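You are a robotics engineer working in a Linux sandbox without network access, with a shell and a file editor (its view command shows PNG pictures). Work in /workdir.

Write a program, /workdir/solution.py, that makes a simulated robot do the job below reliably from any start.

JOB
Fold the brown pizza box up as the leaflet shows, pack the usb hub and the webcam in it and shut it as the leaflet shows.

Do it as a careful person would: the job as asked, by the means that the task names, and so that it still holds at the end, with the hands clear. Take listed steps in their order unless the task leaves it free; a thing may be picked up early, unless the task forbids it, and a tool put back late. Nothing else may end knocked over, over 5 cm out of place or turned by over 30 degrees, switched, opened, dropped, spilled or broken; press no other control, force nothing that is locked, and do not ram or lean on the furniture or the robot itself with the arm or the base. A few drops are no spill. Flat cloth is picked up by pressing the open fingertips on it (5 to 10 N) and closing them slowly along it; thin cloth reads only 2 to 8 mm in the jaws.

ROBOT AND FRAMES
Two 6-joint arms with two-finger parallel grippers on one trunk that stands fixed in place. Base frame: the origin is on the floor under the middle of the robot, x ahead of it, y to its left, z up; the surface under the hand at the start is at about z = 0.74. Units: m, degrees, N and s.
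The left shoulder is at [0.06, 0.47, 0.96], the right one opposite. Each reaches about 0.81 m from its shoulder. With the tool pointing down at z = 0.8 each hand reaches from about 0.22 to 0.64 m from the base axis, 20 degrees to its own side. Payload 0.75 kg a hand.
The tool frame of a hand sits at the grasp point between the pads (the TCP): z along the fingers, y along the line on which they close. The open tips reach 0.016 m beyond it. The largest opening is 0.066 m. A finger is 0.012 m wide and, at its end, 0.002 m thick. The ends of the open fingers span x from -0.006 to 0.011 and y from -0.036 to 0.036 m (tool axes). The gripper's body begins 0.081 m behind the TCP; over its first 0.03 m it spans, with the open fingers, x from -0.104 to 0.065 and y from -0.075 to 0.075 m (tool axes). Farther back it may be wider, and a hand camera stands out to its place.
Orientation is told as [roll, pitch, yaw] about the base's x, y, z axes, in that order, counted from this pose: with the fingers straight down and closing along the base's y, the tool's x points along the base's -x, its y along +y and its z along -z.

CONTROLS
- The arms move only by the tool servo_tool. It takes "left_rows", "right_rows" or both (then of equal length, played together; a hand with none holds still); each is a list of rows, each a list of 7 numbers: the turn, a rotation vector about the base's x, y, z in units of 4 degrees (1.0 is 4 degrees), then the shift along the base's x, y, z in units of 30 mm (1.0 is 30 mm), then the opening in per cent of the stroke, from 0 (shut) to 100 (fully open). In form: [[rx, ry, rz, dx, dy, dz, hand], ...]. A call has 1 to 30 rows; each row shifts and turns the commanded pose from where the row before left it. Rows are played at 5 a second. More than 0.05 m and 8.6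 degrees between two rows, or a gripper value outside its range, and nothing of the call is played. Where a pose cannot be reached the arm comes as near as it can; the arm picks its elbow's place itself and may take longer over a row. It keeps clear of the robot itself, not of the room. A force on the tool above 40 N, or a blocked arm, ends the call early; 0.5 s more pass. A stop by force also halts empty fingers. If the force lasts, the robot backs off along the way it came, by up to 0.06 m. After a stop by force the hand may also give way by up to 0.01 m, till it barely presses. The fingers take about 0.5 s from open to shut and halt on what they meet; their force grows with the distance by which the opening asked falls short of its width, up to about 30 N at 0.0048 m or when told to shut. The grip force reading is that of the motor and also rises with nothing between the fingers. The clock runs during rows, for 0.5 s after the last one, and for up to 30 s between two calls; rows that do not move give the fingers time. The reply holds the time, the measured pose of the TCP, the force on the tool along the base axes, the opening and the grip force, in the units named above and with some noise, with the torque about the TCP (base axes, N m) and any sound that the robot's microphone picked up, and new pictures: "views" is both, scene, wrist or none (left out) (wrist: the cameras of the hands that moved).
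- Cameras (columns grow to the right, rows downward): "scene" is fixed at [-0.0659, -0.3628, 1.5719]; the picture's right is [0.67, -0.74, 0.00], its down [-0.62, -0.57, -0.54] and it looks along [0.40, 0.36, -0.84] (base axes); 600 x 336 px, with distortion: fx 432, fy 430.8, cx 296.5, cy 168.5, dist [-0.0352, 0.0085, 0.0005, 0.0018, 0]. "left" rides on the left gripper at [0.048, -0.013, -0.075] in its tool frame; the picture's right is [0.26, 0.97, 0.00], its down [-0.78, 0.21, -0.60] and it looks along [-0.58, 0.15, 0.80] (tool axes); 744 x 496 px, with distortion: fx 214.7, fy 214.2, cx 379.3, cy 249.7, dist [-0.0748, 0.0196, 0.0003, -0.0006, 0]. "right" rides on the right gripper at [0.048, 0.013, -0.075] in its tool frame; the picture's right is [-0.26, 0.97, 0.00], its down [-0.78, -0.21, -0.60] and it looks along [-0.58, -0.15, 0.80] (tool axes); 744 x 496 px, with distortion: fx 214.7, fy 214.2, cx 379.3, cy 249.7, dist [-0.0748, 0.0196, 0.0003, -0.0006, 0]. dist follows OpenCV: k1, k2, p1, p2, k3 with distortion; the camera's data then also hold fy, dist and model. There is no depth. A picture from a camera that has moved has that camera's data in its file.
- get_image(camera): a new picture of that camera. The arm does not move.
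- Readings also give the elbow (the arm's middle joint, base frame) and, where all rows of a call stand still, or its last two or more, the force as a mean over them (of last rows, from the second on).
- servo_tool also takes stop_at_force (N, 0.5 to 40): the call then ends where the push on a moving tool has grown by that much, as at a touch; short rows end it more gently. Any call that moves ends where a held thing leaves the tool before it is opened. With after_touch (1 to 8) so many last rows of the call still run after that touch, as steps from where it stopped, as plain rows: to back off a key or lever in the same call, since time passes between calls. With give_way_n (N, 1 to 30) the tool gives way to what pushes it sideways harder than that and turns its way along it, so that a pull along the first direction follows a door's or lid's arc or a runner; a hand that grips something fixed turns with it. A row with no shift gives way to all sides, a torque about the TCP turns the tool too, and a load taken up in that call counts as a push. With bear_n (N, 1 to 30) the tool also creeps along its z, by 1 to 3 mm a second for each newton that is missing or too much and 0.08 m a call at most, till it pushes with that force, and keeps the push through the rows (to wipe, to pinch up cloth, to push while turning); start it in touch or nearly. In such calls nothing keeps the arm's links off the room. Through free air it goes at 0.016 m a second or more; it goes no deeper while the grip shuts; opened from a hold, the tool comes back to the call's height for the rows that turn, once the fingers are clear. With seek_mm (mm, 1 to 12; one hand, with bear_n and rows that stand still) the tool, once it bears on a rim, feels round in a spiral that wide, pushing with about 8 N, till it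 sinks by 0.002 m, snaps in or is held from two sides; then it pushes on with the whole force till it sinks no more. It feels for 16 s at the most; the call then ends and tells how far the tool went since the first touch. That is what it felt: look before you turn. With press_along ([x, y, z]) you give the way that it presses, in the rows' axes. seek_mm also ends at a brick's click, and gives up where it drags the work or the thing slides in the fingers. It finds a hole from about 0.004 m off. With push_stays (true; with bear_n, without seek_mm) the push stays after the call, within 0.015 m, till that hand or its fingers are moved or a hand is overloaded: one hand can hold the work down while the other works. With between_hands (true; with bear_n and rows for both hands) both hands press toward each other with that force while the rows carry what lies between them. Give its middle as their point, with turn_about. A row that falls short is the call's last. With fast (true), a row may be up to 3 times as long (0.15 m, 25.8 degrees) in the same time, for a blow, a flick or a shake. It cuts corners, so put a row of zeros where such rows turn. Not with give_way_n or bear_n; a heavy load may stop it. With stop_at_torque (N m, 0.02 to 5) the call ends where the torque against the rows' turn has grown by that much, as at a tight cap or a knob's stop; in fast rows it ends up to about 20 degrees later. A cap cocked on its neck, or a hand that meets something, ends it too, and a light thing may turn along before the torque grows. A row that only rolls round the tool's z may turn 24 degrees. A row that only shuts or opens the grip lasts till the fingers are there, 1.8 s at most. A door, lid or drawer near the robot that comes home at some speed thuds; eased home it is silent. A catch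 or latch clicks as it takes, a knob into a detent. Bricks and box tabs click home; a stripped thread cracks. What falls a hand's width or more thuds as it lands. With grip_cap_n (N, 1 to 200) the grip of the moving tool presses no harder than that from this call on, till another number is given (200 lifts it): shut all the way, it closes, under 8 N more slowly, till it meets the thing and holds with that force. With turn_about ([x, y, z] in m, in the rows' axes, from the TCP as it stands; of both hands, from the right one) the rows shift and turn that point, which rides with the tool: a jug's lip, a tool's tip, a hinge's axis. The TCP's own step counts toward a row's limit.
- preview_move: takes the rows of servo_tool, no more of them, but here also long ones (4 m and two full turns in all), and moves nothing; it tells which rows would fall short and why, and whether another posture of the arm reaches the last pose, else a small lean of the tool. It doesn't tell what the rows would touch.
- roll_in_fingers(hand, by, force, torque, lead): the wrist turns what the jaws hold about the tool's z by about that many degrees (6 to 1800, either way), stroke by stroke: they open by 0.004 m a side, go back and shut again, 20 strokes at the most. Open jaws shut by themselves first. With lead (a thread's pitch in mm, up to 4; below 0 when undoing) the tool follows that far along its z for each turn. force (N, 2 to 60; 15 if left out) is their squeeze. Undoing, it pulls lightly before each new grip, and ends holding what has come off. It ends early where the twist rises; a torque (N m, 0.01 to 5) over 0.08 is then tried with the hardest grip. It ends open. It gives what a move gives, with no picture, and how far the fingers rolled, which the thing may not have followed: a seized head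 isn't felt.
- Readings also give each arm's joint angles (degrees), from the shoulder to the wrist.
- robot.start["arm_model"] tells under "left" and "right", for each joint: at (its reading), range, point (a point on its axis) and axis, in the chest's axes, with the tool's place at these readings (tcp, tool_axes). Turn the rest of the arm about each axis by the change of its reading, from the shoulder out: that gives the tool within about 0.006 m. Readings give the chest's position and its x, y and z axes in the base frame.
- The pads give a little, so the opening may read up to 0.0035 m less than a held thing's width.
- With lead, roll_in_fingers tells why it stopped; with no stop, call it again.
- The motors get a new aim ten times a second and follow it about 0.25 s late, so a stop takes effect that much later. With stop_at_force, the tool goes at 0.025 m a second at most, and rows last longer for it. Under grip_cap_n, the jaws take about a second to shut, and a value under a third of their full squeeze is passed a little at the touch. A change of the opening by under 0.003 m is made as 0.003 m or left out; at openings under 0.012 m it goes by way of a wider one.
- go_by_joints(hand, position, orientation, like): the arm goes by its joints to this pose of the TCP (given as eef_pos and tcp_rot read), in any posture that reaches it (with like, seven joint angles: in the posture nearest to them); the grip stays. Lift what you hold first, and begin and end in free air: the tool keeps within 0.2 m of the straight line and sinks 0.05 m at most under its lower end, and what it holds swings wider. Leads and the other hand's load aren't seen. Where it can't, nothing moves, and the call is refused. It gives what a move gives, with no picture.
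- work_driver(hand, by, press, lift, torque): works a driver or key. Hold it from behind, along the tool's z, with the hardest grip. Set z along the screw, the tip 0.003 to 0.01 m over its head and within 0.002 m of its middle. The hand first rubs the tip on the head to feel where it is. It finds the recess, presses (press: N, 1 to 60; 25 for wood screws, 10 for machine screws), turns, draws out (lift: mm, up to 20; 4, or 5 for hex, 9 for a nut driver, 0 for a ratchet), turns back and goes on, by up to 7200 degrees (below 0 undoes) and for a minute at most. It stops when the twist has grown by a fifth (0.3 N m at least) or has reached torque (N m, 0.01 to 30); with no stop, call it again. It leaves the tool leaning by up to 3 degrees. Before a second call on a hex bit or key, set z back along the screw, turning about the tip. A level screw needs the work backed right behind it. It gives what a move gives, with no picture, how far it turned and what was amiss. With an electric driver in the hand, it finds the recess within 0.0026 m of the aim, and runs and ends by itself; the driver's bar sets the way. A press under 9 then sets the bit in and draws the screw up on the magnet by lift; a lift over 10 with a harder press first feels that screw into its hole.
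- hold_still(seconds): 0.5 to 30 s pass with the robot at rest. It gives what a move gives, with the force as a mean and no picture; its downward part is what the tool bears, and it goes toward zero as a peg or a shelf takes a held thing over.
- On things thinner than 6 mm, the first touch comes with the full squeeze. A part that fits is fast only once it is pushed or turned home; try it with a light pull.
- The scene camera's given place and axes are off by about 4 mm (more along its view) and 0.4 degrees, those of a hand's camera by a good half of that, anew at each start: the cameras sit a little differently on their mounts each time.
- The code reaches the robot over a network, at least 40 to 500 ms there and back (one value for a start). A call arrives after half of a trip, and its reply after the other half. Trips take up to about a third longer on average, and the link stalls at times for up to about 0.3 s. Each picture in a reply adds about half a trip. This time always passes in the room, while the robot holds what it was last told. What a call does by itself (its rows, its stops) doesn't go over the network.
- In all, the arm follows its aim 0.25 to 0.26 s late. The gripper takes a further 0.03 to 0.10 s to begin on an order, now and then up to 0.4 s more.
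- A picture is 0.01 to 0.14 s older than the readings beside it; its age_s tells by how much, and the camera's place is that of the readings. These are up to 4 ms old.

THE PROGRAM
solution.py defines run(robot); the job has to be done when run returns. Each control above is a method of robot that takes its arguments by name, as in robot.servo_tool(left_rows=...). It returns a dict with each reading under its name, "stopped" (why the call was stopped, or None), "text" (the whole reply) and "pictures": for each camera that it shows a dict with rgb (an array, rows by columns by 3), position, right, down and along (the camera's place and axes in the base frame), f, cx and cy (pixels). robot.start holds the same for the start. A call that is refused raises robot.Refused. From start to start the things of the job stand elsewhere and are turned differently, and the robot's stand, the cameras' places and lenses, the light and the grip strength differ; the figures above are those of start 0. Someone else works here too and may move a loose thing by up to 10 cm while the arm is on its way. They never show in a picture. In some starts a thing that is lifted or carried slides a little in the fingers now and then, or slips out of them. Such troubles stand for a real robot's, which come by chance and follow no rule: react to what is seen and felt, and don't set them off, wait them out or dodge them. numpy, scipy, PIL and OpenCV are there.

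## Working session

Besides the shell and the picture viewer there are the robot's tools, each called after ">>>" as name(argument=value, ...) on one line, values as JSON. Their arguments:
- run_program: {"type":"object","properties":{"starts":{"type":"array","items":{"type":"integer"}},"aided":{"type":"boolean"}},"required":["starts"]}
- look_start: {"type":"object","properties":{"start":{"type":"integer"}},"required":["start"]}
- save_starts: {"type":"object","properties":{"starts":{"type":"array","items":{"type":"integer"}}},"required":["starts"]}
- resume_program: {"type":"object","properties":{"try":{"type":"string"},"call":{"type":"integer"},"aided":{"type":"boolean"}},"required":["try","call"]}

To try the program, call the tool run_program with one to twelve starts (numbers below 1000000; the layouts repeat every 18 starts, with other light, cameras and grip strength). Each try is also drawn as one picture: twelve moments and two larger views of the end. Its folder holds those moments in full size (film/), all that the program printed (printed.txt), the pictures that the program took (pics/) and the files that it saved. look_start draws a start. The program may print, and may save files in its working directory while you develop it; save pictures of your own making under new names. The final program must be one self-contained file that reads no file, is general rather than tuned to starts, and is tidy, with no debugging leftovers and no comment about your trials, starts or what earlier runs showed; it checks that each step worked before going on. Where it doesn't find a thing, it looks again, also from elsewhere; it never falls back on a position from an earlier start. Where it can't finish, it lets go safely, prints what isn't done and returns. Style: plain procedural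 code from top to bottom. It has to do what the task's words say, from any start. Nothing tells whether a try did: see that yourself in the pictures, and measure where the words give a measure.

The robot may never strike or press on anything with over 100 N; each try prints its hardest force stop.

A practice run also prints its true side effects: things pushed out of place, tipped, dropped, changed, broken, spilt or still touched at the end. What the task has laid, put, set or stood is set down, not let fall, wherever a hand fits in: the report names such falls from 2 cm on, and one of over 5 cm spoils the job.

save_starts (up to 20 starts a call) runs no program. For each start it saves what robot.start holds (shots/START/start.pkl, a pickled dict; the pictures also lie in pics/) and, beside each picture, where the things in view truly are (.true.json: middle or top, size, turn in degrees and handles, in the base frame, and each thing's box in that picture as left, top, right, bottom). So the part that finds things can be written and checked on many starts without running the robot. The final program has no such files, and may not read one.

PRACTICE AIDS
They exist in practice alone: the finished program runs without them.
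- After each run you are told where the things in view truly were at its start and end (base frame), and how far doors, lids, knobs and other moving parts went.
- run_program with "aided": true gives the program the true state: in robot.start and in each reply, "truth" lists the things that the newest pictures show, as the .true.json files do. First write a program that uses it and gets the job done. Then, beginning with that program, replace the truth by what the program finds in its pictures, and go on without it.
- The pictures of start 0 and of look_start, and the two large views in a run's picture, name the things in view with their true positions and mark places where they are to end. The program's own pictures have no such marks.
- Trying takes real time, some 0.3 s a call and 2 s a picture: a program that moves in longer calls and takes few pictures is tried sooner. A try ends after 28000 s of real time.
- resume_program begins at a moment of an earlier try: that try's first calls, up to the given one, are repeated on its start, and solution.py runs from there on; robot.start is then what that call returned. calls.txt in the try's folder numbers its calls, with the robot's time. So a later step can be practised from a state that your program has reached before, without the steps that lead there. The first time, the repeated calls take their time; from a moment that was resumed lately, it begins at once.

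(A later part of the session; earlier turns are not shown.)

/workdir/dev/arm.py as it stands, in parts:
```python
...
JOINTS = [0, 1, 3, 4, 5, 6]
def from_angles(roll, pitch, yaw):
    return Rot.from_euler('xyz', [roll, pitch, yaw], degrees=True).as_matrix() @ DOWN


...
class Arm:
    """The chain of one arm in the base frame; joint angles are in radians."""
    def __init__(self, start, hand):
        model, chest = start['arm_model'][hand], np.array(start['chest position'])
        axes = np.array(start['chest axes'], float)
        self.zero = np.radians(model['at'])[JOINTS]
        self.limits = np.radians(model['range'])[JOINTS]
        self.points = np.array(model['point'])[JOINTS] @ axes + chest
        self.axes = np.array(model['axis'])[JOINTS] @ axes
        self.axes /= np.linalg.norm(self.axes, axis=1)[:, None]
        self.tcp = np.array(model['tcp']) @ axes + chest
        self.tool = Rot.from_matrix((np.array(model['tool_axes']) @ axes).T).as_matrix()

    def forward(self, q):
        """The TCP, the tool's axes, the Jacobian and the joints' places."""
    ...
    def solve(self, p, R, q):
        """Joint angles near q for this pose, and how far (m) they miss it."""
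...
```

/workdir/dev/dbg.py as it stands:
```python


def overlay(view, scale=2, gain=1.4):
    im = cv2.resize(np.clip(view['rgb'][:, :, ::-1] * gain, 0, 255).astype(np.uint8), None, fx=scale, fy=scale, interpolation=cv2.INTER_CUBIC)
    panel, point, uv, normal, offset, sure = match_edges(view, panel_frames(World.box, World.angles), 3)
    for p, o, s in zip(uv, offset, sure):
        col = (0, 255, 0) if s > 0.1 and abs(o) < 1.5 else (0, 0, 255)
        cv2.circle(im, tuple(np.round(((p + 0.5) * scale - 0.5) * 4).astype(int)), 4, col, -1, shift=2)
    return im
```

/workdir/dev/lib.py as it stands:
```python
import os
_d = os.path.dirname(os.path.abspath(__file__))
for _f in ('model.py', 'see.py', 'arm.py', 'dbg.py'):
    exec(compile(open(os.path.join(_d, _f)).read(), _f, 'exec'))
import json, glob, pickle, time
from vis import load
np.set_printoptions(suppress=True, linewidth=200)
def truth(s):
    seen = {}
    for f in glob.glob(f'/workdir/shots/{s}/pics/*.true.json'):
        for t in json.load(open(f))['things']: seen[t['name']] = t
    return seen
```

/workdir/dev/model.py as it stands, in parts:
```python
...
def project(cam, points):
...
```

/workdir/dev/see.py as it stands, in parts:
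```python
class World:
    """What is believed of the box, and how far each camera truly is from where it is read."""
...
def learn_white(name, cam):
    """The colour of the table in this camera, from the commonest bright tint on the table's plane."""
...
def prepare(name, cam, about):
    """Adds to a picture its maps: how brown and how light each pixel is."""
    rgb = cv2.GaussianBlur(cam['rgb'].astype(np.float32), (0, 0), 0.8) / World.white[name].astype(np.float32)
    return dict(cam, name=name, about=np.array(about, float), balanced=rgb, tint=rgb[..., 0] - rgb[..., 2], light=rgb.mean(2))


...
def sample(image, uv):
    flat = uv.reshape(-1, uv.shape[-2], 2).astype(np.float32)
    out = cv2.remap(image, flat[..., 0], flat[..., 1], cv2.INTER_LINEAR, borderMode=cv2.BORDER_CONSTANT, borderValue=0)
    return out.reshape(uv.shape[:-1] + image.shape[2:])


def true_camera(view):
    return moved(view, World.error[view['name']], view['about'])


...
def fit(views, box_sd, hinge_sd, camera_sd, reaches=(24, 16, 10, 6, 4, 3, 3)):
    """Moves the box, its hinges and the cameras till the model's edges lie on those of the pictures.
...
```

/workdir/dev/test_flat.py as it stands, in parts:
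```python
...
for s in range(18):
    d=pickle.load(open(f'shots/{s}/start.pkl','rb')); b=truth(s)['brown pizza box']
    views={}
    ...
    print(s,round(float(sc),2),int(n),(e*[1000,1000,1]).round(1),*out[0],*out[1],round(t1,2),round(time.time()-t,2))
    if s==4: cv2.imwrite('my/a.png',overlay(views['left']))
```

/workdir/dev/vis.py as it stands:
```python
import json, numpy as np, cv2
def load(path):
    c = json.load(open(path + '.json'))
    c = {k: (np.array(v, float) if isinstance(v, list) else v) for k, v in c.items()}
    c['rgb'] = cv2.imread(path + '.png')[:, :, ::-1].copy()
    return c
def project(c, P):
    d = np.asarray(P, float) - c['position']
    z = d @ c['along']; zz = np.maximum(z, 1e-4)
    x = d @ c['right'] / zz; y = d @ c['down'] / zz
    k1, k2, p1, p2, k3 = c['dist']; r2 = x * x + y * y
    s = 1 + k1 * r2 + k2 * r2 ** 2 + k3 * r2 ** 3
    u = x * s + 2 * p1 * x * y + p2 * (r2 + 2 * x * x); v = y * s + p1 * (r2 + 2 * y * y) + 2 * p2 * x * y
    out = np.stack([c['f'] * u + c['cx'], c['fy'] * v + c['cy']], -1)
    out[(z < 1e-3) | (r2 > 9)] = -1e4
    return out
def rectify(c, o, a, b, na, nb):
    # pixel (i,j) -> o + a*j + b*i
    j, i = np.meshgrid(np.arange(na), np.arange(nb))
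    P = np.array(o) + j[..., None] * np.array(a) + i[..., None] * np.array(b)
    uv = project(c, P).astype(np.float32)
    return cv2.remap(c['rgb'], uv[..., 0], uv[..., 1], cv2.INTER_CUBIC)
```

>>> run_program(starts=[12])

```text
start 12: the program ran to its end; ended at 76 s after 41 calls; force stops 0; side effects: none; picture: runs/004_start12/film.png
truly, at the start (base frame, m): brown pizza box middle [0.358, 0.087, 0.741], turned -5.0 degrees; usb hub middle [0.35, -0.286, 0.748], turned -26.0 degrees; brown pizza box inside top [0.358, 0.088, 0.743], turned -5.0 degrees; webcam middle [0.286, -0.18, 0.749], turned -42.0 degrees; brown pizza box front wall middle [0.349, -0.02, 0.741], turned to -0.0 degrees (shut 90.0, open 0.0); brown pizza box left side middle [0.251, 0.096, 0.741], turned to -0.0 degrees (shut 90.0, open 0.0); brown pizza box wall top middle [0.346, -0.049, 0.741], turned to -0.0 degrees (shut 90.0, open 0.0); brown pizza box right side middle [0.465, 0.077, 0.741], turned to -0.0 degrees (shut 90.0, open 0.0); brown pizza box left front ear middle [0.242, -0.011, 0.741], turned to -0.0 degrees (shut 90.0, open 0.0); brown pizza box inner wall middle [0.344, -0.077, 0.741], turned to -0.0 degrees (shut 90.0, open 0.0); brown pizza box back wall middle [0.368, 0.194, 0.741], turned to -0.0 degrees (shut 90.0, open 0.0); brown pizza box right front ear middle [0.455, -0.03, 0.741], turned to -0.0 degrees (shut 90.0, open 0.0); brown pizza box left back ear middle [0.261, 0.202, 0.741], turned to 0.0 degrees (shut 90.0, open 0.0); brown pizza box right back ear middle [0.474, 0.184, 0.741], turned to 0.0 degrees (shut 90.0, open 0.0); hard disk middle [0.405, -0.398, 0.789], turned -90.0 degrees; leaflet middle [0.625, 0.015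, 0.873], turned -89.0 degrees
truly, at the end (base frame, m): brown pizza box middle [0.358, 0.087, 0.741], turned -5.0 degrees; usb hub middle [0.35, -0.286, 0.748], turned -26.0 degrees; brown pizza box inside top [0.358, 0.088, 0.743], turned -5.0 degrees; webcam middle [0.286, -0.18, 0.749], turned -42.0 degrees; brown pizza box front wall middle [0.349, -0.02, 0.741], turned to -0.0 degrees (shut 90.0, open 0.0); brown pizza box wall top middle [0.346, -0.049, 0.741], turned to -0.0 degrees (shut 90.0, open 0.0); brown pizza box inner wall middle [0.344, -0.077, 0.741], turned to -0.0 degrees (shut 90.0, open 0.0); brown pizza box left front ear middle [0.242, -0.011, 0.741], turned to -0.0 degrees (shut 90.0, open 0.0); brown pizza box left side middle [0.251, 0.096, 0.741], turned to -0.0 degrees (shut 90.0, open 0.0); brown pizza box right front ear middle [0.455, -0.03, 0.741], turned to -0.0 degrees (shut 90.0, open 0.0); brown pizza box right side middle [0.465, 0.077, 0.741], turned to -0.0 degrees (shut 90.0, open 0.0); brown pizza box back wall middle [0.368, 0.194, 0.741], turned to -0.0 degrees (shut 90.0, open 0.0); brown pizza box left back ear middle [0.261, 0.202, 0.741], turned to 0.0 degrees (shut 90.0, open 0.0); brown pizza box right back ear middle [0.474, 0.184, 0.741], turned to 0.0 degrees (shut 90.0, open 0.0); leaflet middle [0.625, 0.015, 0.873], turned -89.0 degrees; brown pizza box lid middle [0.377, 0.295, 0.741], turned to 0.0 degrees (shut 90.0, open 0.0)
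truly, parts that move: brown pizza box front wall turns from 90 (shut) to 0 (open) degrees: -0 at the start, -0 to -0 on the way, -0 at the end; brown pizza box left side turns from 90 (shut) to 0 (open) degrees: -0 at the start, -0 to -0 on the way, -0 at the end; brown pizza box wall top turns from 90 (shut) to 0 (open) degrees: -0 at the start, -0 to -0 on the way, -0 at the end; brown pizza box right side turns from 90 (shut) to 0 (open) degrees: -0 at the start, -0 to -0 on the way, -0 at the end; brown pizza box left front ear turns from 90 (shut) to 0 (open) degrees: -0 at the start, -0 to -0 on the way, -0 at the end; brown pizza box inner wall turns from 90 (shut) to 0 (open) degrees: -0 at the start, -0 to -0 on the way, -0 at the end; brown pizza box back wall turns from 90 (shut) to 0 (open) degrees: -0 at the start, -0 to -0 on the way, -0 at the end; brown pizza box right front ear turns from 90 (shut) to 0 (open) degrees: -0 at the start, -0 to -0 on the way, -0 at the end
md [0.33 0.25 0.84] [0. 0. 0.] err mm [ 15.4 -85.8  -9. ] rot err [-35.9 -23.9 -88.6] F [-4.7, 1.6, -0.3] None
left cmd [0.33 0.25 0.84] [30.  0.  0.] err mm [ 17.8 -85.4  -5.5] rot err [-36.   23.2 -89.6] F [-6.6, 5.1, 1.0] None
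left cmd [0.3  0.45 1.  ] [0. 0. 0.] err mm [ 19.8 -88.5  -6.3] rot err [-36.2 -23.9 -88.9] F [3.4, -1.0, -3.0] None
right cmd [ 0.33 -0.05  0.86] [0. 0. 0.] err mm [-1.7 -5.3 -2.3] rot err [-0.2 -0.   0.3] F [-6.2, -8.9, -0.7] None
right cmd [0.33 0.02 0.84] [20.  0.  0.] err mm [ 1.9 -2.7  1.8] rot err [-0.3 -0.4 -0.2] F [0.5, 1.8, 3.2] None
right cmd [0.33 0.1  0.84] [45.  0.  0.] err mm [-0.4 -5.4 -4.1] rot err [-0.7  0.  -0.3] F [-3.3, -4.5, 1.8] None
right cmd [0.33 0.   0.84] [  0. -15.  50.] err mm [ -0.1  -2.3 -12.6] rot err [-0.5  1.2 -0.6] F [6.3, 10.3, -3.1] None
right cmd [0.33 0.05 0.84] [ -0. -30.  90.] err mm [-1.7 -6.1 -3.7] rot err [-0.4  1.   0.2] F [-5.8, -8.8, 1.7] None
right cmd [0.33 0.1  0.84] [  0. -55.  90.] err mm [-0.8 -2.7  1.4] rot err [-0.1  0.1  1.1] F [1.7, 2.4, 1.8] None
right cmd [0.36 0.05 0.84] [  0. -35.  45.] err mm [ -2.3  -7.2 -13.8] rot err [-1.1  1.1  0.4] F [-1.2, -3.6, -2.6] None
right cmd [ 0.33 -0.05  0.86] [0. 0. 0.] err mm [ -3.3  -5.7 -15.9] rot err [-2.   0.5  0.6] F [-0.2, -0.9, -4.8] None
right cmd [0.33 0.   0.85] [  0.  15. -50.] err mm [-3.  -5.  -3.9] rot err [-1.6 -0.4  0.5] F [-5.8, -8.1, 1.3] None
right cmd [0.33 0.05 0.85] [ -0.  40. -90.] err mm [ -0.7  -4.6 -15.7] rot err [-2.9  0.5  0.2] F [6.2, 9.5, -3.5] None
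right cmd [ 0.33 -0.05  0.86] [0. 0. 0.] err mm [  0.1  -2.3 -12.8] rot err [-0.9  0.5 -0.5] F [6.7, 9.9, -3.0] None
right cmd [0.3  0.03 0.86] [  0. -75.  90.] err mm [ 11.2 -37.   -8.8] rot err [-26.6  26.5 -33.5] F [4.4, 5.4, -4.3] None
left cmd [0.36 0.1  0.99] [0. 0. 0.] err mm [ 17.9 -84.8  -9.6] rot err [-35.4 -24.1 -89.2] F [-8.6, 7.5, -2.0] None
right cmd [0.3  0.03 0.86] [  0. -75.  90.] err mm [ 12.2 -37.9  -8.5] rot err [-26.5  26.4 -33.6] F [2.6, 4.3, -1.7] None
right cmd [0.3  0.03 0.86] [  0. -75.  90.] err mm [ 12.1 -37.9  -8.2] rot err [-26.3  26.3 -33.5] F [3.3, 5.5, -4.3] None
right cmd [0.3  0.03 0.86] [-69.2 -43.1 165.5] err mm [ 14.7 -37.9  -7.6] rot err [-14.3  59.3 -53.6] F [2.8, 5.4, -3.0] None
right cmd [0.3  0.03 0.86] [-75.   0. 180.] err mm [ 14.6 -38.   -7.5] rot err [  1.3  98.6 -71.9] F [3.7, 5.5, -3.6] None
right cmd [0.3  0.03 0.86] [-75.   0. 180.] err mm [ 14.5 -38.4  -7.5] rot err [  1.6  98.7 -72. ] F [2.6, 5.3, -3.5] None
```

```bash
cd /workdir; head -18 runs/004_start12/printed.txt; python3 -c "
import pickle,numpy as np
d=pickle.load(open('runs/004_start12/log.pkl','rb'))
for e in d['log']:
    r=e['r']; print(e['h'],r[e['h']+'_joint angles'],r['stopped'], [l for l in r['text'].split('\n') if not l.startswith(('left_','right_','chest','clock'))])
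print(list(r.keys()))
" | cut -c1-420
```

```text
right cmd [ 0.3  -0.35  1.  ] [0. 0. 0.] err mm [0.5 1.  1.5] rot err [-0.   0.2  0.1] F [6.0, 2.6, 2.0] None
left cmd [0.33 0.25 0.9 ] [0. 0. 0.] err mm [-0.7 -1.4  1.2] rot err [0.1 0.2 0.2] F [6.6, -6.0, -1.2] None
left cmd [0.33 0.25 0.84] [0. 0. 0.] err mm [-0.6 -1.8  9.2] rot err [-0.8 -0.6 -0. ] F [1.0, -1.1, 3.3] None
left cmd [0.36 0.1  0.84] [0. 0. 0.] err mm [-3.   2.6  2.6] rot err [-0.4 -0.1  0.1] F [-5.3, 7.6, 0.3] None
left cmd [0.36 0.1  0.84] [-40.   0.   0.] err mm [-2.3  1.  -2.3] rot err [0.1 0.5 0.1] F [6.4, -5.2, -4.3] None
left cmd [0.33 0.2  0.84] [  0.   0. -50.] err mm [0.  0.4 0.6] rot err [-0.7  1.3  0.6] F [6.1, -5.0, -3.4] None
left cmd [0.33 0.2  0.84] [   0.    0. -100.] err mm [-4.1  3.4  1.2] rot err [0.4 2.3 0.1] F [-3.9, 3.2, -3.2] None
left cmd [0.33 0.15 0.83] [  0. -40. -90.] err mm [-0.7 -1.5  8.8] rot err [-0.4  0.5 -1.5] F [1.2, -1.6, 3.1] None
left cmd [0.33 0.15 0.83] [ -0. -60. -90.] err mm [ 0.7 -1.1  7.8] rot err [ 0.1  0.4 -1. ] F [1.8, -1.6, 3.5] None
left cmd [0.36 0.1  0.83] [ -0. -30. -30.] err mm [-11.9  20.   -3.5] rot err [ -7.9  -3.2 -16.5] F [0.3, 2.1, 0.2] None
left cmd [0.4  0.1  0.84] [ 0. 25.  0.] err mm [-51.7  19.7 -13.2] rot err [-29.  -57.1 -39.9] F [-0.2, 1.8, -0.3] None
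left cmd [0.33 0.25 0.84] [0. 0. 0.] err mm [  18.4 -130.5  -13. ] rot err [-19.1 -33.7 -43.9] F [1.9, -1.3, -1.0] None
left cmd [0.33 0.2  0.84] [ 0.  0. 50.] err mm [ 16.7 -81.4 -13.1] rot err [ -3.4 -41.5 -89.6] F [-0.7, 2.4, -0.1] None
left cmd [0.33 0.15 0.84] [ 0.  0. 90.] err mm [ 18.4 -82.8  -6.5] rot err [ 25.7 -34.8 -90.2] F [-2.1, 6.9, 1.1] None
left cmd [0.33 0.15 0.84] [-0. 35. 90.] err mm [ 18.6 -86.9  -9.8] rot err [ 25.6 -79.2 -53.5] F [3.1, -4.7, -1.3] None
left cmd [0.33 0.25 0.84] [0. 0. 0.] err mm [ 15.4 -85.8  -9. ] rot err [-35.9 -23.9 -88.6] F [-4.7, 1.6, -0.3] None
left cmd [0.33 0.25 0.84] [30.  0.  0.] err mm [ 17.8 -85.4  -5.5] rot err [-36.   23.2 -89.6] F [-6.6, 5.1, 1.0] None
left cmd [0.3  0.45 1.  ] [0. 0. 0.] err mm [ 19.8 -88.5  -6.3] rot err [-36.2 -23.9 -88.9] F [3.4, -1.0, -3.0] None
left [39.3, 11.2, 0.0, 119.1, 0.4, 48.8, 39.0] None ["left joints allow a turn about the tool's z of: [210.0, -130.0]"]
left [50.9, 31.4, 0.0, 87.0, 0.3, 61.3, 50.8] None ["left joints allow a turn about the tool's z of: [220.0, -120.0]"]
left [38.9, 24.4, 0.0, 112.2, 64.6, 33.8, -13.5] None ["left joints allow a turn about the tool's z of: [160.0, -190.0]"]
left [44.3, 17.8, 0.0, 110.8, 1.7, 51.9, -6.2] None ["left joints allow a turn about the tool's z of: [170.0, -180.0]"]
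left [44.4, 17.8, 0.0, 110.7, 1.6, 53.4, -56.5] None ["left joints allow a turn about the tool's z of: [120.0, -230.0]"]
left [35.1, 18.0, 0.0, 123.8, 70.3, 35.3, -115.2] None ["left joints allow a turn about the tool's z of: [60.0, -290.0]"]
left [28.4, 24.8, 0.0, 129.1, 99.8, 51.4, -149.5] None ["left joints allow a turn about the tool's z of: [20.0, -320.0]"]
left [49.9, 18.6, 0.0, 124.7, 120.5, 1.8, -115.6] None ["left hand out of reach, approached as far as the arm can: row 8 (row 8: the arm can't take that pose from this posture; short by 0.005 m and 5.0 degrees)", "left joints allow a turn about the tool's z of: [110.0, -320.0]"]
left [49.9, 18.6, 0.0, 124.6, 120.1, 1.7, -115.3] None ["left hand out of reach, approached as far as the arm can: row 1 (row 1: the arm can't take that pose from this posture; short by 0.005 m and 7.0 degrees)", "left joints allow a turn about the tool's z of: [110.0, -330.0]"]
left [49.9, 18.6, 0.0, 124.6, 120.0, 1.7, -115.2] None ["left hand out of reach, approached as far as the arm can: row 1 (row 1: the arm can't take that pose from this posture; short by 0.016 m and 2.0 degrees)", "left joints allow a turn about the tool's z of: [70.0, -340.0]"]
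left [50.6, 18.6, 0.0, 124.4, 122.3, 0.6, -114.9] None ["left hand out of reach, approached as far as the arm can: row 1 (row 1: the arm can't take that pose from this posture; short by 0.003 m and 4.0 degrees)", "left joints allow a turn about the tool's z of: [140.0, -340.0]"]
left [66.4, 28.6, 0.0, 104.6, 122.5, -37.7, -73.5] None ["left joints allow a turn about the tool's z of: [100.0, -250.0]"]
left [61.0, 26.3, 0.0, 122.2, 38.5, -26.3, 27.1] None ["left joints allow a turn about the tool's z of: [200.0, -140.0]"]
left [30.5, 22.2, 0.0, 117.4, -121.2, -44.0, 72.7] None ["left joints allow a turn about the tool's z of: [240.0, -100.0]"]
left [41.3, 24.3, 0.0, 102.3, -165.9, -54.5, 121.9] None ["left joints allow a turn about the tool's z of: [290.0, -50.0]"]
right [57.1, 34.3, 0.0, 78.6, -0.1, 67.3, 56.9] None ["right joints allow a turn about the tool's z of: [110.0, -230.0]"]
right [57.2, 37.5, 0.0, 78.5, 13.8, 47.8, 49.5] None ["right joints allow a turn about the tool's z of: [120.0, -220.0]"]
right [57.7, 43.2, 0.0, 78.8, 51.8, 28.2, 17.6] None ["right joints allow a turn about the tool's z of: [150.0, -190.0]"]
right [60.8, 37.0, 0.0, 81.3, -2.9, 48.0, 13.1] None ["right joints allow a turn about the tool's z of: [160.0, -180.0]"]
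right [56.8, 38.8, 0.0, 80.4, 26.9, 39.1, -51.0] None ["right joints allow a turn about the tool's z of: [220.0, -120.0]"]
right [56.0, 43.2, 0.0, 84.1, 83.7, 28.3, -104.8] None ["right joints allow a turn about the tool's z of: [280.0, -70.0]"]
right [63.1, 39.0, 0.0, 83.9, -21.8, 26.6, 34.5] None ["right joints allow a turn about the tool's z of: [140.0, -210.0]"]
right [57.5, 36.3, 0.0, 77.9, -0.6, 67.8, 57.1] None ["right joints allow a turn about the tool's z of: [110.0, -230.0]"]
right [55.2, 41.6, 0.0, 68.9, 14.4, 67.4, 99.4] None ["right joints allow a turn about the tool's z of: [70.0, -270.0]"]
right [55.5, 37.6, 0.0, 86.4, 42.2, 31.3, 113.6] None ["right joints allow a turn about the tool's z of: [60.0, -290.0]"]
right [57.1, 36.4, 0.0, 77.0, 0.0, 67.7, 57.6] None ["right joints allow a turn about the tool's z of: [110.0, -230.0]"]
right [59.1, 24.4, 0.0, 110.9, 79.0, 6.2, -61.8] None ["left joints allow a turn about the tool's z of: [290.0, -50.0]", "right joints allow a turn about the tool's z of: [240.0, -120.0]"]
right [59.1, 24.3, 0.0, 111.0, 79.9, 6.1, -62.7] None ["left joints allow a turn about the tool's z of: [290.0, -50.0]", "right joints allow a turn about the tool's z of: [240.0, -120.0]"]
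right [60.0, 24.3, 0.0, 112.1, 126.0, 3.6, -112.3] None ["left joints allow a turn about the tool's z of: [290.0, -50.0]", "right joints allow a turn about the tool's z of: [310.0, -70.0]"]
right [60.2, 24.2, 0.0, 112.3, 135.9, 3.4, -123.0] None ["left joints allow a turn about the tool's z of: [290.0, -50.0]", "right joints allow a turn about the tool's z of: [320.0, -50.0]"]
right [60.3, 24.2, 0.0, 112.4, 140.0, 3.4, -127.2] None ["left joints allow a turn about the tool's z of: [290.0, -50.0]", "right joints allow a turn about the tool's z of: [320.0, -50.0]"]
['stopped', 'text', 'clock', 'left_eef_pos', 'left_tcp_rot', 'left_contact_force', 'left_mean force', 'left_moment', 'left_gripper_width', 'left_gripper_force', 'left_joint angles', 'left_elbow', 'right_eef_pos', 'right_tcp_rot', 'right_contact_force', 'right_mean force', 'right_moment', 'right_gripper_width', 'right_gripper_force', 'right_joint angles', 'right_elbow', "left joints allow a turn about the tool's z of"
```

View /workdir/runs/004_start12/film.png

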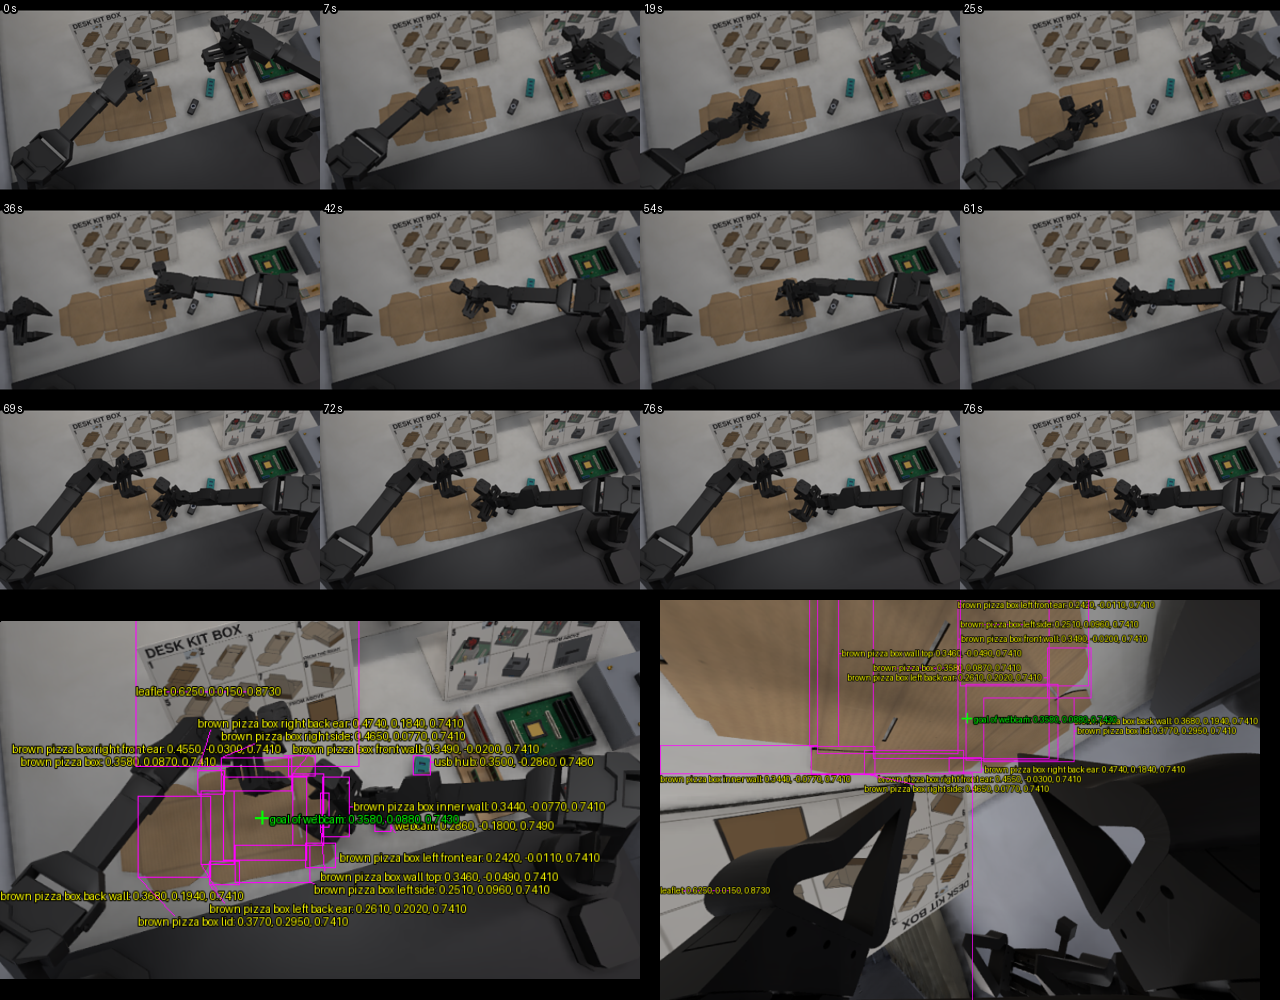

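```bash
cd /workdir; cat > dev/an2.py <<'EOF'
from lib import *
d=pickle.load(open('runs/004_start12/log.pkl','rb')); st=d['start']
arms={h:Arm(st,h) for h in ('left','right')}
World.box=np.array([0.358,0.087,-5.0])
for c in ('left','right'): learn_white(c,st['pictures'][c])
print(np.round(arms['left'].forward(np.zeros(6))[3],4), arms['left'].forward(np.zeros(6))[:2], arms['left'].forward(np.zeros(6))[2][3:].T.round(3))
out=[]
for i,e in enumerate([dict(h='left',r=st,cmd=None),dict(h='right',r=st,cmd=None)]+d['log']):
    h=e['h']; r=e['r']; A=arms[h]; q=np.radians(r[h+'_joint angles'])[JOINTS]
    p,R,J,_=A.forward(q); pr=np.array(r[h+'_eef_pos']); Rr=from_angles(*r[h+'_tcp_rot'])
    World.error[h]=np.zeros(6)
    v=prepare(h,r['pictures'][h],pr)
    n=fit([v],(0,0),{},{h:(3,0.005)},(40,30,24,16,10,6,4,3,3))
    E=World.error[h]
    s=f"{h[0]} q {np.degrees(q).round(0)} fk {((p-pr)*1000).round(1)} n {int(n)} rot {np.degrees(E[:3]).round(1)} pos {(E[3:]*1000).round(1)} toolrot {np.degrees(Rr.T@E[:3]).round(1)} toolpos {(Rr.T@E[3:]*1000).round(1)}"
    if e['cmd'] is not None:
        qc,m=A.solve(*e['cmd'],q)
        if np.abs(qc-q).max()<0.1: s+=f" lag {np.degrees(q-qc).round(1)}"
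    print(s); out.append((h,q,E.copy(),n))
pickle.dump(out,open('my/cal12.pkl','wb'))
EOF
python3 dev/an2.py
```

```text
[[0.0602 0.47   0.9118]
 [0.0602 0.47   0.9598]
 [0.1198 0.47   1.2598]
 [0.1198 0.4699 1.4598]
 [0.1198 0.47   1.5598]
 [0.1198 0.47   1.6645]] (array([0.11975203, 0.46993161, 1.75949875]), array([[ 0.99999921,  0.00101808, -0.00074017],
       [-0.00101809,  0.99999948, -0.00000721],
       [ 0.00074017,  0.00000797,  0.99999973]])) [[ 0.  0. -1.]
 [ 0.  1.  0.]
 [ 0.  1. -0.]
 [-0. -0. -1.]
 [ 0.  1. -0.]
 [-0. -0. -1.]]
l q [55. 32. 61.  0. 89. 55.] fk [ 0.1 -0.1  0.2] n 328 rot [ 0.7 -0.3  1. ] pos [ 0.3  2.1 -4.2] toolrot [-0.7 -0.3 -1.1] toolpos [-0.3  2.1  4.3]
r q [39. -0. 94.  0. 88. 39.] fk [ 0.1 -0.1 -0.7] n 199 rot [ 1.9  0.9 -2. ] pos [-0.7  3.   0.6] toolrot [-1.9  0.9  2. ] toolpos [ 0.7  3.  -0.6]
l q [ 39.  11. 119.   0.  49.  39.] fk [-0.1  0.1 -0.4] n 164 rot [0.4 0.  1.1] pos [-0.5  4.2 -1.4] toolrot [-0.5  0.  -1.1] toolpos [0.5 4.2 1.3] lag [ 0.1 -1.5  0.1  0.4  0.5 -0.1]
l q [51. 31. 87.  0. 61. 51.] fk [ 0.2  0.4 -0.2] n 220 rot [ 0.7 -0.3  1. ] pos [ 0.1  4.3 -3.6] toolrot [-0.7 -0.3 -1. ] toolpos [-0.1  4.3  3.5] lag [-0.1 -1.1  1.5  0.3 -0.7 -0.1]
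l q [ 39.  24. 112.  65.  34. -14.] fk [ 0.3 -0.4 -0.6] n 136 rot [1.  0.3 1.1] pos [ 0.4  3.4 -2.7] toolrot [-0.9 -0.5 -1.1] toolpos [-0.5  4.4 -0.1] lag [0.1 0.2 0.3 0.3 0.  0.1]
l q [ 44.  18. 111.   2.  52.  -6.] fk [-0.3 -0.1 -0.2] n 243 rot [ 0.5 -0.2  1.2] pos [-2.5  4.6 -2.7] toolrot [-0.4  0.2 -1.2] toolpos [5.1 1.2 2.7] lag [-0.7  0.1 -0.3  1.7  0.6 -1.2]
l q [ 44.  18. 111.   2.  53. -56.] fk [ 0.1 -0.2 -0.3] n 243 rot [0.6 0.1 1.2] pos [-2.3  6.3 -2.2] toolrot [ 0.2  0.6 -1.2] toolpos [ 5.8 -3.3  2.3] lag [-0.6  0.1 -0.4  1.6  2.1 -1.5]
l q [  35.   18.  124.   70.   35. -115.] fk [-0.3 -0.5  0.1] n 197 rot [1.1 0.7 1.2] pos [-2.9  4.6 -2.5] toolrot [-0.2  1.1 -1.4] toolpos [ 5.1 -3.  -1. ] lag [-0.3 -0.8 -1.  -3.2  2.2  2.6]
l q [  28.   25.  129.  100.   51. -150.] fk [-0.3 -0.1 -0.2] n 195 rot [1.2 1.2 0.8] pos [-3.5  4.  -1.8] toolrot [-0.1  1.2 -1.5] toolpos [ 3.5 -3.6 -2.5] lag [-0.2 -1.1 -0.9 -3.   0.2  3.1]
l q [  50.   19.  125.  121.    2. -116.] fk [-0.2 -0.4  0. ] n 175 rot [1.1 0.3 1.4] pos [-2.4  6.5 -4.2] toolrot [-1.3  0.9 -0.9] toolpos [ 7.5  3.  -0.7]
l q [  50.   19.  125.  120.    2. -115.] fk [ 0.2 -0.3  0.1] n 174 rot [1.1 0.3 1.4] pos [-2.2  6.5 -4.2] toolrot [-1.3  0.9 -0.9] toolpos [ 7.4  3.1 -0.6]
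l q [  50.   19.  125.  120.    2. -115.] fk [ 0.1 -0.1 -0.1] n 175 rot [1.1 0.3 1.4] pos [-2.2  6.5 -4.2] toolrot [-1.3  0.9 -0.9] toolpos [ 7.4  3.1 -0.6]
l q [  51.   19.  124.  122.    1. -115.] fk [ 0.  -0.5 -0.1] n 169 rot [1.1 0.3 1.4] pos [-2.5  6.6 -4.4] toolrot [-1.4  0.9 -0.8] toolpos [ 7.6  3.2 -0.6]
l q [ 66.  29. 105. 123. -38. -74.] fk [ 0.2 -0.4 -0.1] n 187 rot [ 1.  -0.5  1.2] pos [ 1.7  7.9 -3.8] toolrot [-1.6 -0.5 -0.3] toolpos [1.3 8.3 3.1]
l q [ 61.  26. 122.  38. -26.  27.] fk [ 0.  0. -0.] n 113 rot [ 0.5 -0.4  1.3] pos [ 2.2  6.  -2.3] toolrot [-0.9 -1.1 -0.3] toolpos [-2.5  6.3 -0.6]
l q [  30.   22.  117. -121.  -44.   73.] fk [ 0.2 -0.3 -0.3] n 192 rot [0.6 1.6 0.9] pos [-6.   3.1 -0.5] toolrot [ 0.8  0.4 -1.7] toolpos [ 2.8 -6.1 -0.7]
l q [  41.   24.  102. -166.  -54.  122.] fk [-0.1 -0.2 -0.4] n 220 rot [1.2 1.2 1. ] pos [-5.   6.8 -1.8] toolrot [ 1.   1.  -1.4] toolpos [ 6.9 -4.9  1.5]
r q [57. 34. 79. -0. 67. 57.] fk [ 0.5 -0.3 -0.1] n 132 rot [ 1.7  0.7 -2.4] pos [-3.7  4.3  1. ] toolrot [-1.7  0.7  2.4] toolpos [ 3.7  4.4 -1. ] lag [-0.2 -0.7  1.8 -0.1 -0.9 -0.3]
r q [57. 38. 78. 14. 48. 50.] fk [0.5 0.  0.3] n 258 rot [ 1.2  1.3 -2.5] pos [-2.   4.3  3.6] toolrot [-1.2  0.4  2.8] toolpos [ 2.   5.2 -2. ] lag [-0.2 -0.4  0.3 -0.7  0.   0.4]
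r q [58. 43. 79. 52. 28. 18.] fk [0.1 0.3 0.1] n 265 rot [ 1.3  1.8 -2.2] pos [-0.6  3.6  6.1] toolrot [-1.3 -0.3  2.9] toolpos [ 0.6  6.8 -1.8] lag [-0.1 -0.3  1.2 -0.  -0.5 -0.2]
r q [61. 37. 81. -3. 48. 13.] fk [ 0.1 -0.3  0.1] n 238 rot [ 1.6  1.4 -2.6] pos [-3.9  3.2  1.5] toolrot [-1.4 -0.4  3. ] toolpos [-0.2  5.  -1.4] lag [-0.4  1.2  0.2  0.9 -0.5 -0.2]
r q [ 57.  39.  80.  27.  39. -51.] fk [-0. -0. -0.] n 234 rot [ 1.3  1.5 -2.3] pos [-2.2  0.8  3.1] toolrot [-0.2 -1.3  2.7] toolpos [-2.2  2.3 -2.3] lag [-0.5 -0.3  1.2  1.3  0.4 -1.3]
r q [  56.   43.   84.   84.   28. -105.] fk [ 0.2  0.2 -0.2] n 213 rot [ 1.2  1.8 -1.8] pos [0.2 0.3 3.2] toolrot [ 0.5 -1.2  2.5] toolpos [-2.8 -0.2 -1.6] lag [-0.4 -0.2  0.1 -1.   1.2  0.2]
r q [ 63.  39.  84. -22.  27.  34.] fk [-0.1 -0.1 -0.4] n 214 rot [ 1.9  1.6 -2.4] pos [-3.2  1.7  0.8] toolrot [-0.7 -0.3  3.3] toolpos [ 0.4  3.4 -1.2] lag [-0.4  0.5  1.5  1.4 -0.9 -1.6]
r q [58. 36. 78. -1. 68. 57.] fk [-0.3 -0.3 -0.4] n 126 rot [ 1.6  0.6 -2.5] pos [-3.7  4.8  0.8] toolrot [-1.7  0.6  2.4] toolpos [ 3.7  4.8 -0.9] lag [ 0.2  1.3  1.1 -0.6 -0.4 -0.1]
r q [55. 42. 69. 14. 67. 99.] fk [ 0.3 -0.5 -0.8] n 145 rot [ 1.4  1.  -2.2] pos [-1.  5.  3.] toolrot [-0.7  1.7  2.1] toolpos [ 5.   2.4 -1.9] lag [ 0.4 -0.1  0.9 -1.4  0.2  0.4]
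r q [ 56.  38.  86.  42.  31. 114.] fk [ 0.4 -0.2 -0.1] n 223 rot [ 1.4  1.6 -2.4] pos [3.2 3.4 4.7] toolrot [-0.2  1.4  2.8] toolpos [ 5.5  3.1 -1.7] lag [ 0.1  1.6 -0.8 -4.   0.9  3.4]
r q [57. 36. 77.  0. 68. 58.] fk [ 0.3 -0.1 -0.1] n 130 rot [ 1.7  0.7 -2.5] pos [-3.6  4.9  0.8] toolrot [-1.8  0.8  2.5] toolpos [ 3.7  4.8 -0.8] lag [-0.2  1.4  0.2 -0.  -0.5  0.4]
r q [ 59.  24. 111.  79.   6. -62.] fk [-0.   0.1 -0.4] n 279 rot [ 1.7  1.5 -2.4] pos [-1.3  2.8  2.5] toolrot [-0.2 -1.   3.2] toolpos [-2.1  3.4 -0.3]
r q [ 59.  24. 111.  80.   6. -63.] fk [0.2 0.  0.1] n 276 rot [ 1.7  1.5 -2.4] pos [-1.3  2.9  2.5] toolrot [-0.2 -1.1  3.1] toolpos [-2.1  3.4 -0.3]
r q [  60.   24.  112.  126.    4. -112.] fk [ 0.5 -0.  -0.1] n 284 rot [ 1.8  1.5 -2.4] pos [-0.4  2.7  2.4] toolrot [-0.1 -1.   3.2] toolpos [-2.7  2.4 -0.1]
r q [  60.   24.  112.  136.    3. -123.] fk [0.6 0.  0.5] n 282 rot [ 1.8  1.5 -2.4] pos [-0.6  2.5  2.3] toolrot [-0.  -1.   3.2] toolpos [-2.5  2.4 -0.2]
r q [  60.   24.  112.  140.    3. -127.] fk [ 0.1 -0.   0.1] n 281 rot [ 1.9  1.5 -2.4] pos [-0.4  2.4  2.3] toolrot [-0.  -1.   3.2] toolpos [-2.5  2.2 -0.2]
```

```bash
cd /workdir; cat > dev/an3.py <<'EOF'
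from lib import *
d=pickle.load(open('runs/004_start12/log.pkl','rb')); st=d['start']
arms={h:Arm(st,h) for h in ('left','right')}
data=pickle.load(open('my/cal12.pkl','rb'))
def basis(A,q,mode):
    p,R,J,pts=A.forward(q); Jr=np.r_[J[3:],J[:3]]
    B=[Jr*np.radians(2)]
    if 'm' in mode: B.append(np.block([[R*0.004,np.zeros((3,3))],[np.zeros((3,3)),R*0.002]]))
    if 'b' in mode: B.append(np.r_[np.zeros((3,3)),np.eye(3)*0.006])
    if 't' in mode: B.append(np.r_[R*0.03,np.zeros((3,3))])
    if 'r' in mode:
        r=p-pts[0]; B.append(np.r_[np.eye(3),np.cross(np.eye(3),r).T]*0.01)
    if 's' in mode:
        g=np.array([np.cross(J[3:,j],(pts[4]+p)/2-pts[j])[2] for j in range(6)]); B.append(Jr[:,[1,2,4]]*g[[1,2,4]]*0.05)
    return np.hstack(B)
W=np.array([1/0.002]*3+[1/0.0005]*3)
for mode in ('','m','mb','mt','mbt','mbs','mbr','mbtrs'):
  for h in ('left','right'):
    D=[x for x in data if x[0]==h]
    B=np.vstack([basis(arms[h],x[1],mode)*W[:,None] for x in D]); y=np.concatenate([x[2]*W for x in D])
    c=np.linalg.solve(B.T@B+np.eye(B.shape[1]),B.T@y); res=(y-B@c).reshape(-1,6)/W
    print(mode.ljust(6),h[0],'rot',np.degrees(res[:,:3].std(0)).round(2),'pos',(res[:,3:].std(0)*1000).round(2),c.round(2))
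EOF
python3 dev/an3.py
```

```text
       l rot [0.13 0.22 0.18] pos [1.04 0.96 1.01] [-0.11 -0.1   0.47 -0.14 -0.32  0.48]
       r rot [0.14 0.19 0.09] pos [1.47 1.26 0.77] [ 0.04 -0.05 -0.15  0.75 -0.07  0.9 ]
m      l rot [0.14 0.26 0.14] pos [0.87 0.81 0.95] [-0.15 -0.12  0.52 -0.12 -0.29  0.42 -1.14 -0.38 -0.05 -0.33 -0.57  0.19]
m      r rot [0.17 0.21 0.09] pos [1.1  0.87 0.36] [-0.1  -0.2  -0.    0.76 -0.    0.77 -1.11 -0.91  0.09  0.71  1.27  0.96]
mb     l rot [0.15 0.14 0.15] pos [0.94 0.71 0.76] [-0.34  0.38  0.15 -0.16 -0.3   0.28 -0.4  -0.94 -0.03 -0.02 -0.36  1.07 -0.73 -0.    1.02]
mb     r rot [0.13 0.17 0.08] pos [0.68 0.4  0.43] [-0.09  0.13 -0.59  0.74  0.03  0.83 -0.24  0.4   0.1   0.6   1.25  0.31 -0.49 -0.73 -0.3 ]
mt     l rot [0.14 0.26 0.14] pos [0.87 0.81 0.95] [-0.15 -0.12  0.52 -0.12 -0.29  0.24 -0.02 -0.01 -0.03 -0.33 -0.57  0.19 -0.15 -0.05 -0.21]
mt     r rot [0.17 0.21 0.09] pos [1.1  0.87 0.36] [-0.1  -0.2  -0.    0.77 -0.    0.45 -0.02 -0.02  0.05  0.71  1.27  0.96 -0.15 -0.12  0.38]
mbt    l rot [0.15 0.14 0.15] pos [0.94 0.71 0.76] [-0.34  0.38  0.15 -0.16 -0.3   0.17 -0.01 -0.02 -0.02 -0.02 -0.36  1.07 -0.72 -0.    1.02 -0.05 -0.13 -0.14]
mbt    r rot [0.13 0.17 0.08] pos [0.68 0.4  0.43] [-0.09  0.13 -0.59  0.74  0.03  0.48 -0.    0.01  0.05  0.6   1.25  0.31 -0.49 -0.73 -0.31 -0.03  0.05  0.41]
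mbs    l rot [0.15 0.14 0.15] pos [0.88 0.74 0.73] [-0.35  0.4  -0.01 -0.17 -0.3   0.29 -0.35 -0.93 -0.03 -0.02 -0.42  0.94 -0.69 -0.05  0.95  0.09 -0.56  0.14]
mbs    r rot [0.13 0.13 0.08] pos [0.62 0.42 0.29] [-0.12  0.72 -1.31  0.75  0.03  0.8  -0.34  0.27  0.09  0.6   1.23  0.38 -0.68 -0.87 -0.05  0.57 -1.34 -0.07]
mbr    l rot [0.08 0.12 0.14] pos [0.73 0.55 0.4 ] [-0.13  0.45  0.3   0.04 -0.25  0.42  0.4  -0.63 -0.05 -0.12 -0.71  0.93 -0.12  0.19  0.7   0.07 -1.46  0.04]
mbr    r rot [0.13 0.12 0.09] pos [0.43 0.22 0.31] [-0.22  0.82 -0.64  0.57 -0.    0.74 -0.21  0.02  0.09  0.72  1.17  0.18 -0.84 -0.32 -0.12  2.14 -0.49 -0.06]
mbtrs  l rot [0.09 0.11 0.14] pos [0.69 0.55 0.4 ] [-0.13  0.63  0.14  0.05 -0.25  0.24  0.01 -0.01 -0.03 -0.16 -0.74  0.91 -0.17  0.24  0.75  0.05 -0.09 -0.21  0.17 -1.4   0.04  0.28 -0.35  0.25]
mbtrs  r rot [0.12 0.11 0.08] pos [0.38 0.24 0.23] [-0.23  1.08 -1.14  0.58  0.    0.42 -0.01 -0.    0.05  0.71  1.17  0.26 -0.94 -0.43  0.02 -0.04 -0.01  0.36  1.88 -0.36 -0.07  0.35 -0.99 -0.35]
```

```bash
cd /workdir; cat > dev/an4.py <<'EOF'
from lib import *
d=pickle.load(open('runs/004_start12/log.pkl','rb')); st=d['start']
arms={h:Arm(st,h) for h in ('left','right')}
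T=[];L=[]
for e in d['log']:
    h=e['h']; r=e['r']; A=arms[h]; q=np.radians(r[h+'_joint angles'])[JOINTS]
    pr=np.array(r[h+'_eef_pos']); Rr=from_angles(*r[h+'_tcp_rot'])
    q,_=A.solve(pr,Rr,q)
    p,R,J,_=A.forward(q); qc,m=A.solve(*e['cmd'],q)
    tau=J.T@np.r_[r[h+'_contact_force'],r[h+'_moment']]
    if np.abs(qc-q).max()<0.1:
        print(h[0],np.degrees(q).round(0),np.degrees(q-qc).round(2),tau.round(2)); T.append(tau); L.append(np.degrees(q-qc))
T=np.array(T);L=np.array(L)
for j in range(6):
    c=np.polyfit(L[:,j],T[:,j],1); print(j,'Nm/rad',round(c[0]*57.3,1),'off',round(c[1],2),'res',np.std(T[:,j]-np.polyval(c,L[:,j])).round(2))
EOF
python3 dev/an4.py
```

```text
l [ 39.  11. 119.   0.  49.  39.] [ 0.15 -1.59  0.11  0.32  0.51 -0.06] [ 0.12 -1.13 -1.16 -0.03 -0.12 -0.05]
l [51. 31. 87.  0. 61. 51.] [ 0.01 -1.13  1.46  0.2  -0.71  0.02] [-0.31  0.74  2.88 -0.08  1.64 -0.  ]
l [ 39.  24. 112.  65.  34. -14.] [ 0.03  0.11  0.38  0.35  0.06 -0.12] [-0.75  0.98 -1.84  0.25 -1.17 -0.06]
l [ 44.  18. 111.   2.  52.  -6.] [-0.76  0.11 -0.31  1.74  0.64 -1.23] [-0.35  0.13 -2.47 -0.04 -1.8   0.04]
l [ 44.  18. 111.   2.  53. -57.] [-0.62  0.07 -0.36  1.62  2.2  -1.51] [ 0.23  1.56  2.43  0.01  0.74 -0.05]
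l [  35.   18.  124.   70.   35. -115.] [-0.33 -0.84 -0.95 -3.11  2.12  2.52] [ 0.15 -1.39 -1.44  0.4   0.26  0.02]
l [  28.   25.  129.  100.   51. -150.] [-0.17 -1.16 -0.83 -2.96  0.1   3.09] [-0.18 -1.62 -1.57  0.51  0.32 -0.02]
r [57. 34. 79. -0. 67. 57.] [-0.12 -0.73  1.78 -0.12 -0.88 -0.38] [0.15 1.24 3.41 0.15 1.95 0.03]
r [57. 38. 79. 14. 48. 49.] [-0.14 -0.42  0.32 -0.69  0.07  0.4 ] [ 0.33 -1.84 -1.47  0.12 -0.33 -0.07]
r [58. 43. 79. 52. 28. 18.] [-0.11 -0.39  1.3  -0.16 -0.48 -0.07] [ 0.83 -0.32  1.12 -0.17  0.94 -0.08]
r [61. 37. 81. -3. 48. 13.] [-0.37  1.3   0.1   0.94 -0.45 -0.24] [-0.18 -0.12 -3.29 -0.02 -2.39  0.03]
r [ 57.  39.  80.  27.  39. -51.] [-0.48 -0.26  1.15  1.26  0.41 -1.3 ] [ 0.55  0.13  2.6  -0.26  1.55 -0.04]
r [  56.   43.   84.   84.   28. -105.] [-0.4  -0.31  0.22 -1.07  1.21  0.24] [-0.28 -1.46 -1.53  0.3  -0.14  0.  ]
r [ 63.  39.  84. -22.  27.  35.] [-0.38  0.53  1.43  1.23 -0.84 -1.4 ] [-0.45  1.94  2.07  0.15  0.78  0.05]
r [58. 36. 78. -1. 68. 57.] [ 0.24  1.32  0.94 -0.73 -0.31 -0.09] [-0.14  2.29  1.39 -0.1  -0.03 -0.02]
r [ 55.  42.  69.  14.  68. 100.] [ 0.41 -0.13  0.77 -1.4   0.38  0.5 ] [ 0.64  0.63  2.79 -0.17  2.18 -0.06]
r [ 56.  38.  86.  42.  31. 114.] [ 0.13  1.53 -0.77 -4.07  0.91  3.49] [-0.51  0.74 -2.35  0.22 -1.39 -0.04]
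r [57. 36. 77. -0. 68. 58.] [-0.13  1.34  0.24 -0.06 -0.55  0.39] [-0.13 -0.05 -3.2   0.01 -2.6   0.01]
0 Nm/rad 5.9 off 0.0 res 0.41
1 Nm/rad 37.3 off 0.16 res 1.06
2 Nm/rad 112.6 off -0.85 res 1.64
3 Nm/rad -4.2 off 0.04 res 0.16
4 Nm/rad -2.4 off 0.03 res 1.39
5 Nm/rad -0.2 off -0.01 res 0.04
```

```bash
cd /workdir; cat > dev/an5.py <<'EOF'
from lib import *
ims=[]
for s in range(18):
    d=pickle.load(open(f'shots/{s}/start.pkl','rb')); b=truth(s)['brown pizza box']
    acc=None
    x,y=np.mgrid[0.8:0:-0.0025,0.7:-0.45:-0.0025]
    out=np.zeros(x.shape+(3,),np.uint8); 
    for c in ('right','left','scene'):
        cam=d['pictures'][c]; World.error[c]=np.zeros(6); learn_white(c,cam)
        v=prepare(c,cam,d.get(c+'_eef_pos',cam['position'])); World.box=np.array([*b['centre'][:2],b['yaw']])
        fit([v],(0,0),{},{c:(3,0.005) if c!='scene' else (0.4,0.004)},(30,24,16,10,6,4,3,3) if c!='scene' else (6,4,3))
        im=sample(cam['rgb'],project(true_camera(v),np.stack([x,y,np.full_like(x,0.74)],-1)))
        m=(im.mean(2)>70)|(out.mean(2)<im.mean(2)); out[m]=im[m]
    out=np.clip(out[:,:,::-1]*1.4,0,255).astype(np.uint8).copy()
    for xx in (0.1,0.2,0.3,0.4,0.5,0.6): r=int((0.8-xx)/0.0025); cv2.line(out,(0,r),(460,r),(255,120,0) if xx in(0.2,0.5) else (90,90,90),1)
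    cv2.line(out,(280,0),(280,320),(255,120,0),1); cv2.putText(out,str(s),(5,25),0,0.9,(0,255,255),2); ims.append(out)
ims+= [ims[0]*0]*2
cv2.imwrite('my/a.png',np.vstack([np.hstack(ims[i*4:i*4+4]) for i in range(5)]))
EOF
python3 dev/an5.py
```

```text
(no output)
```

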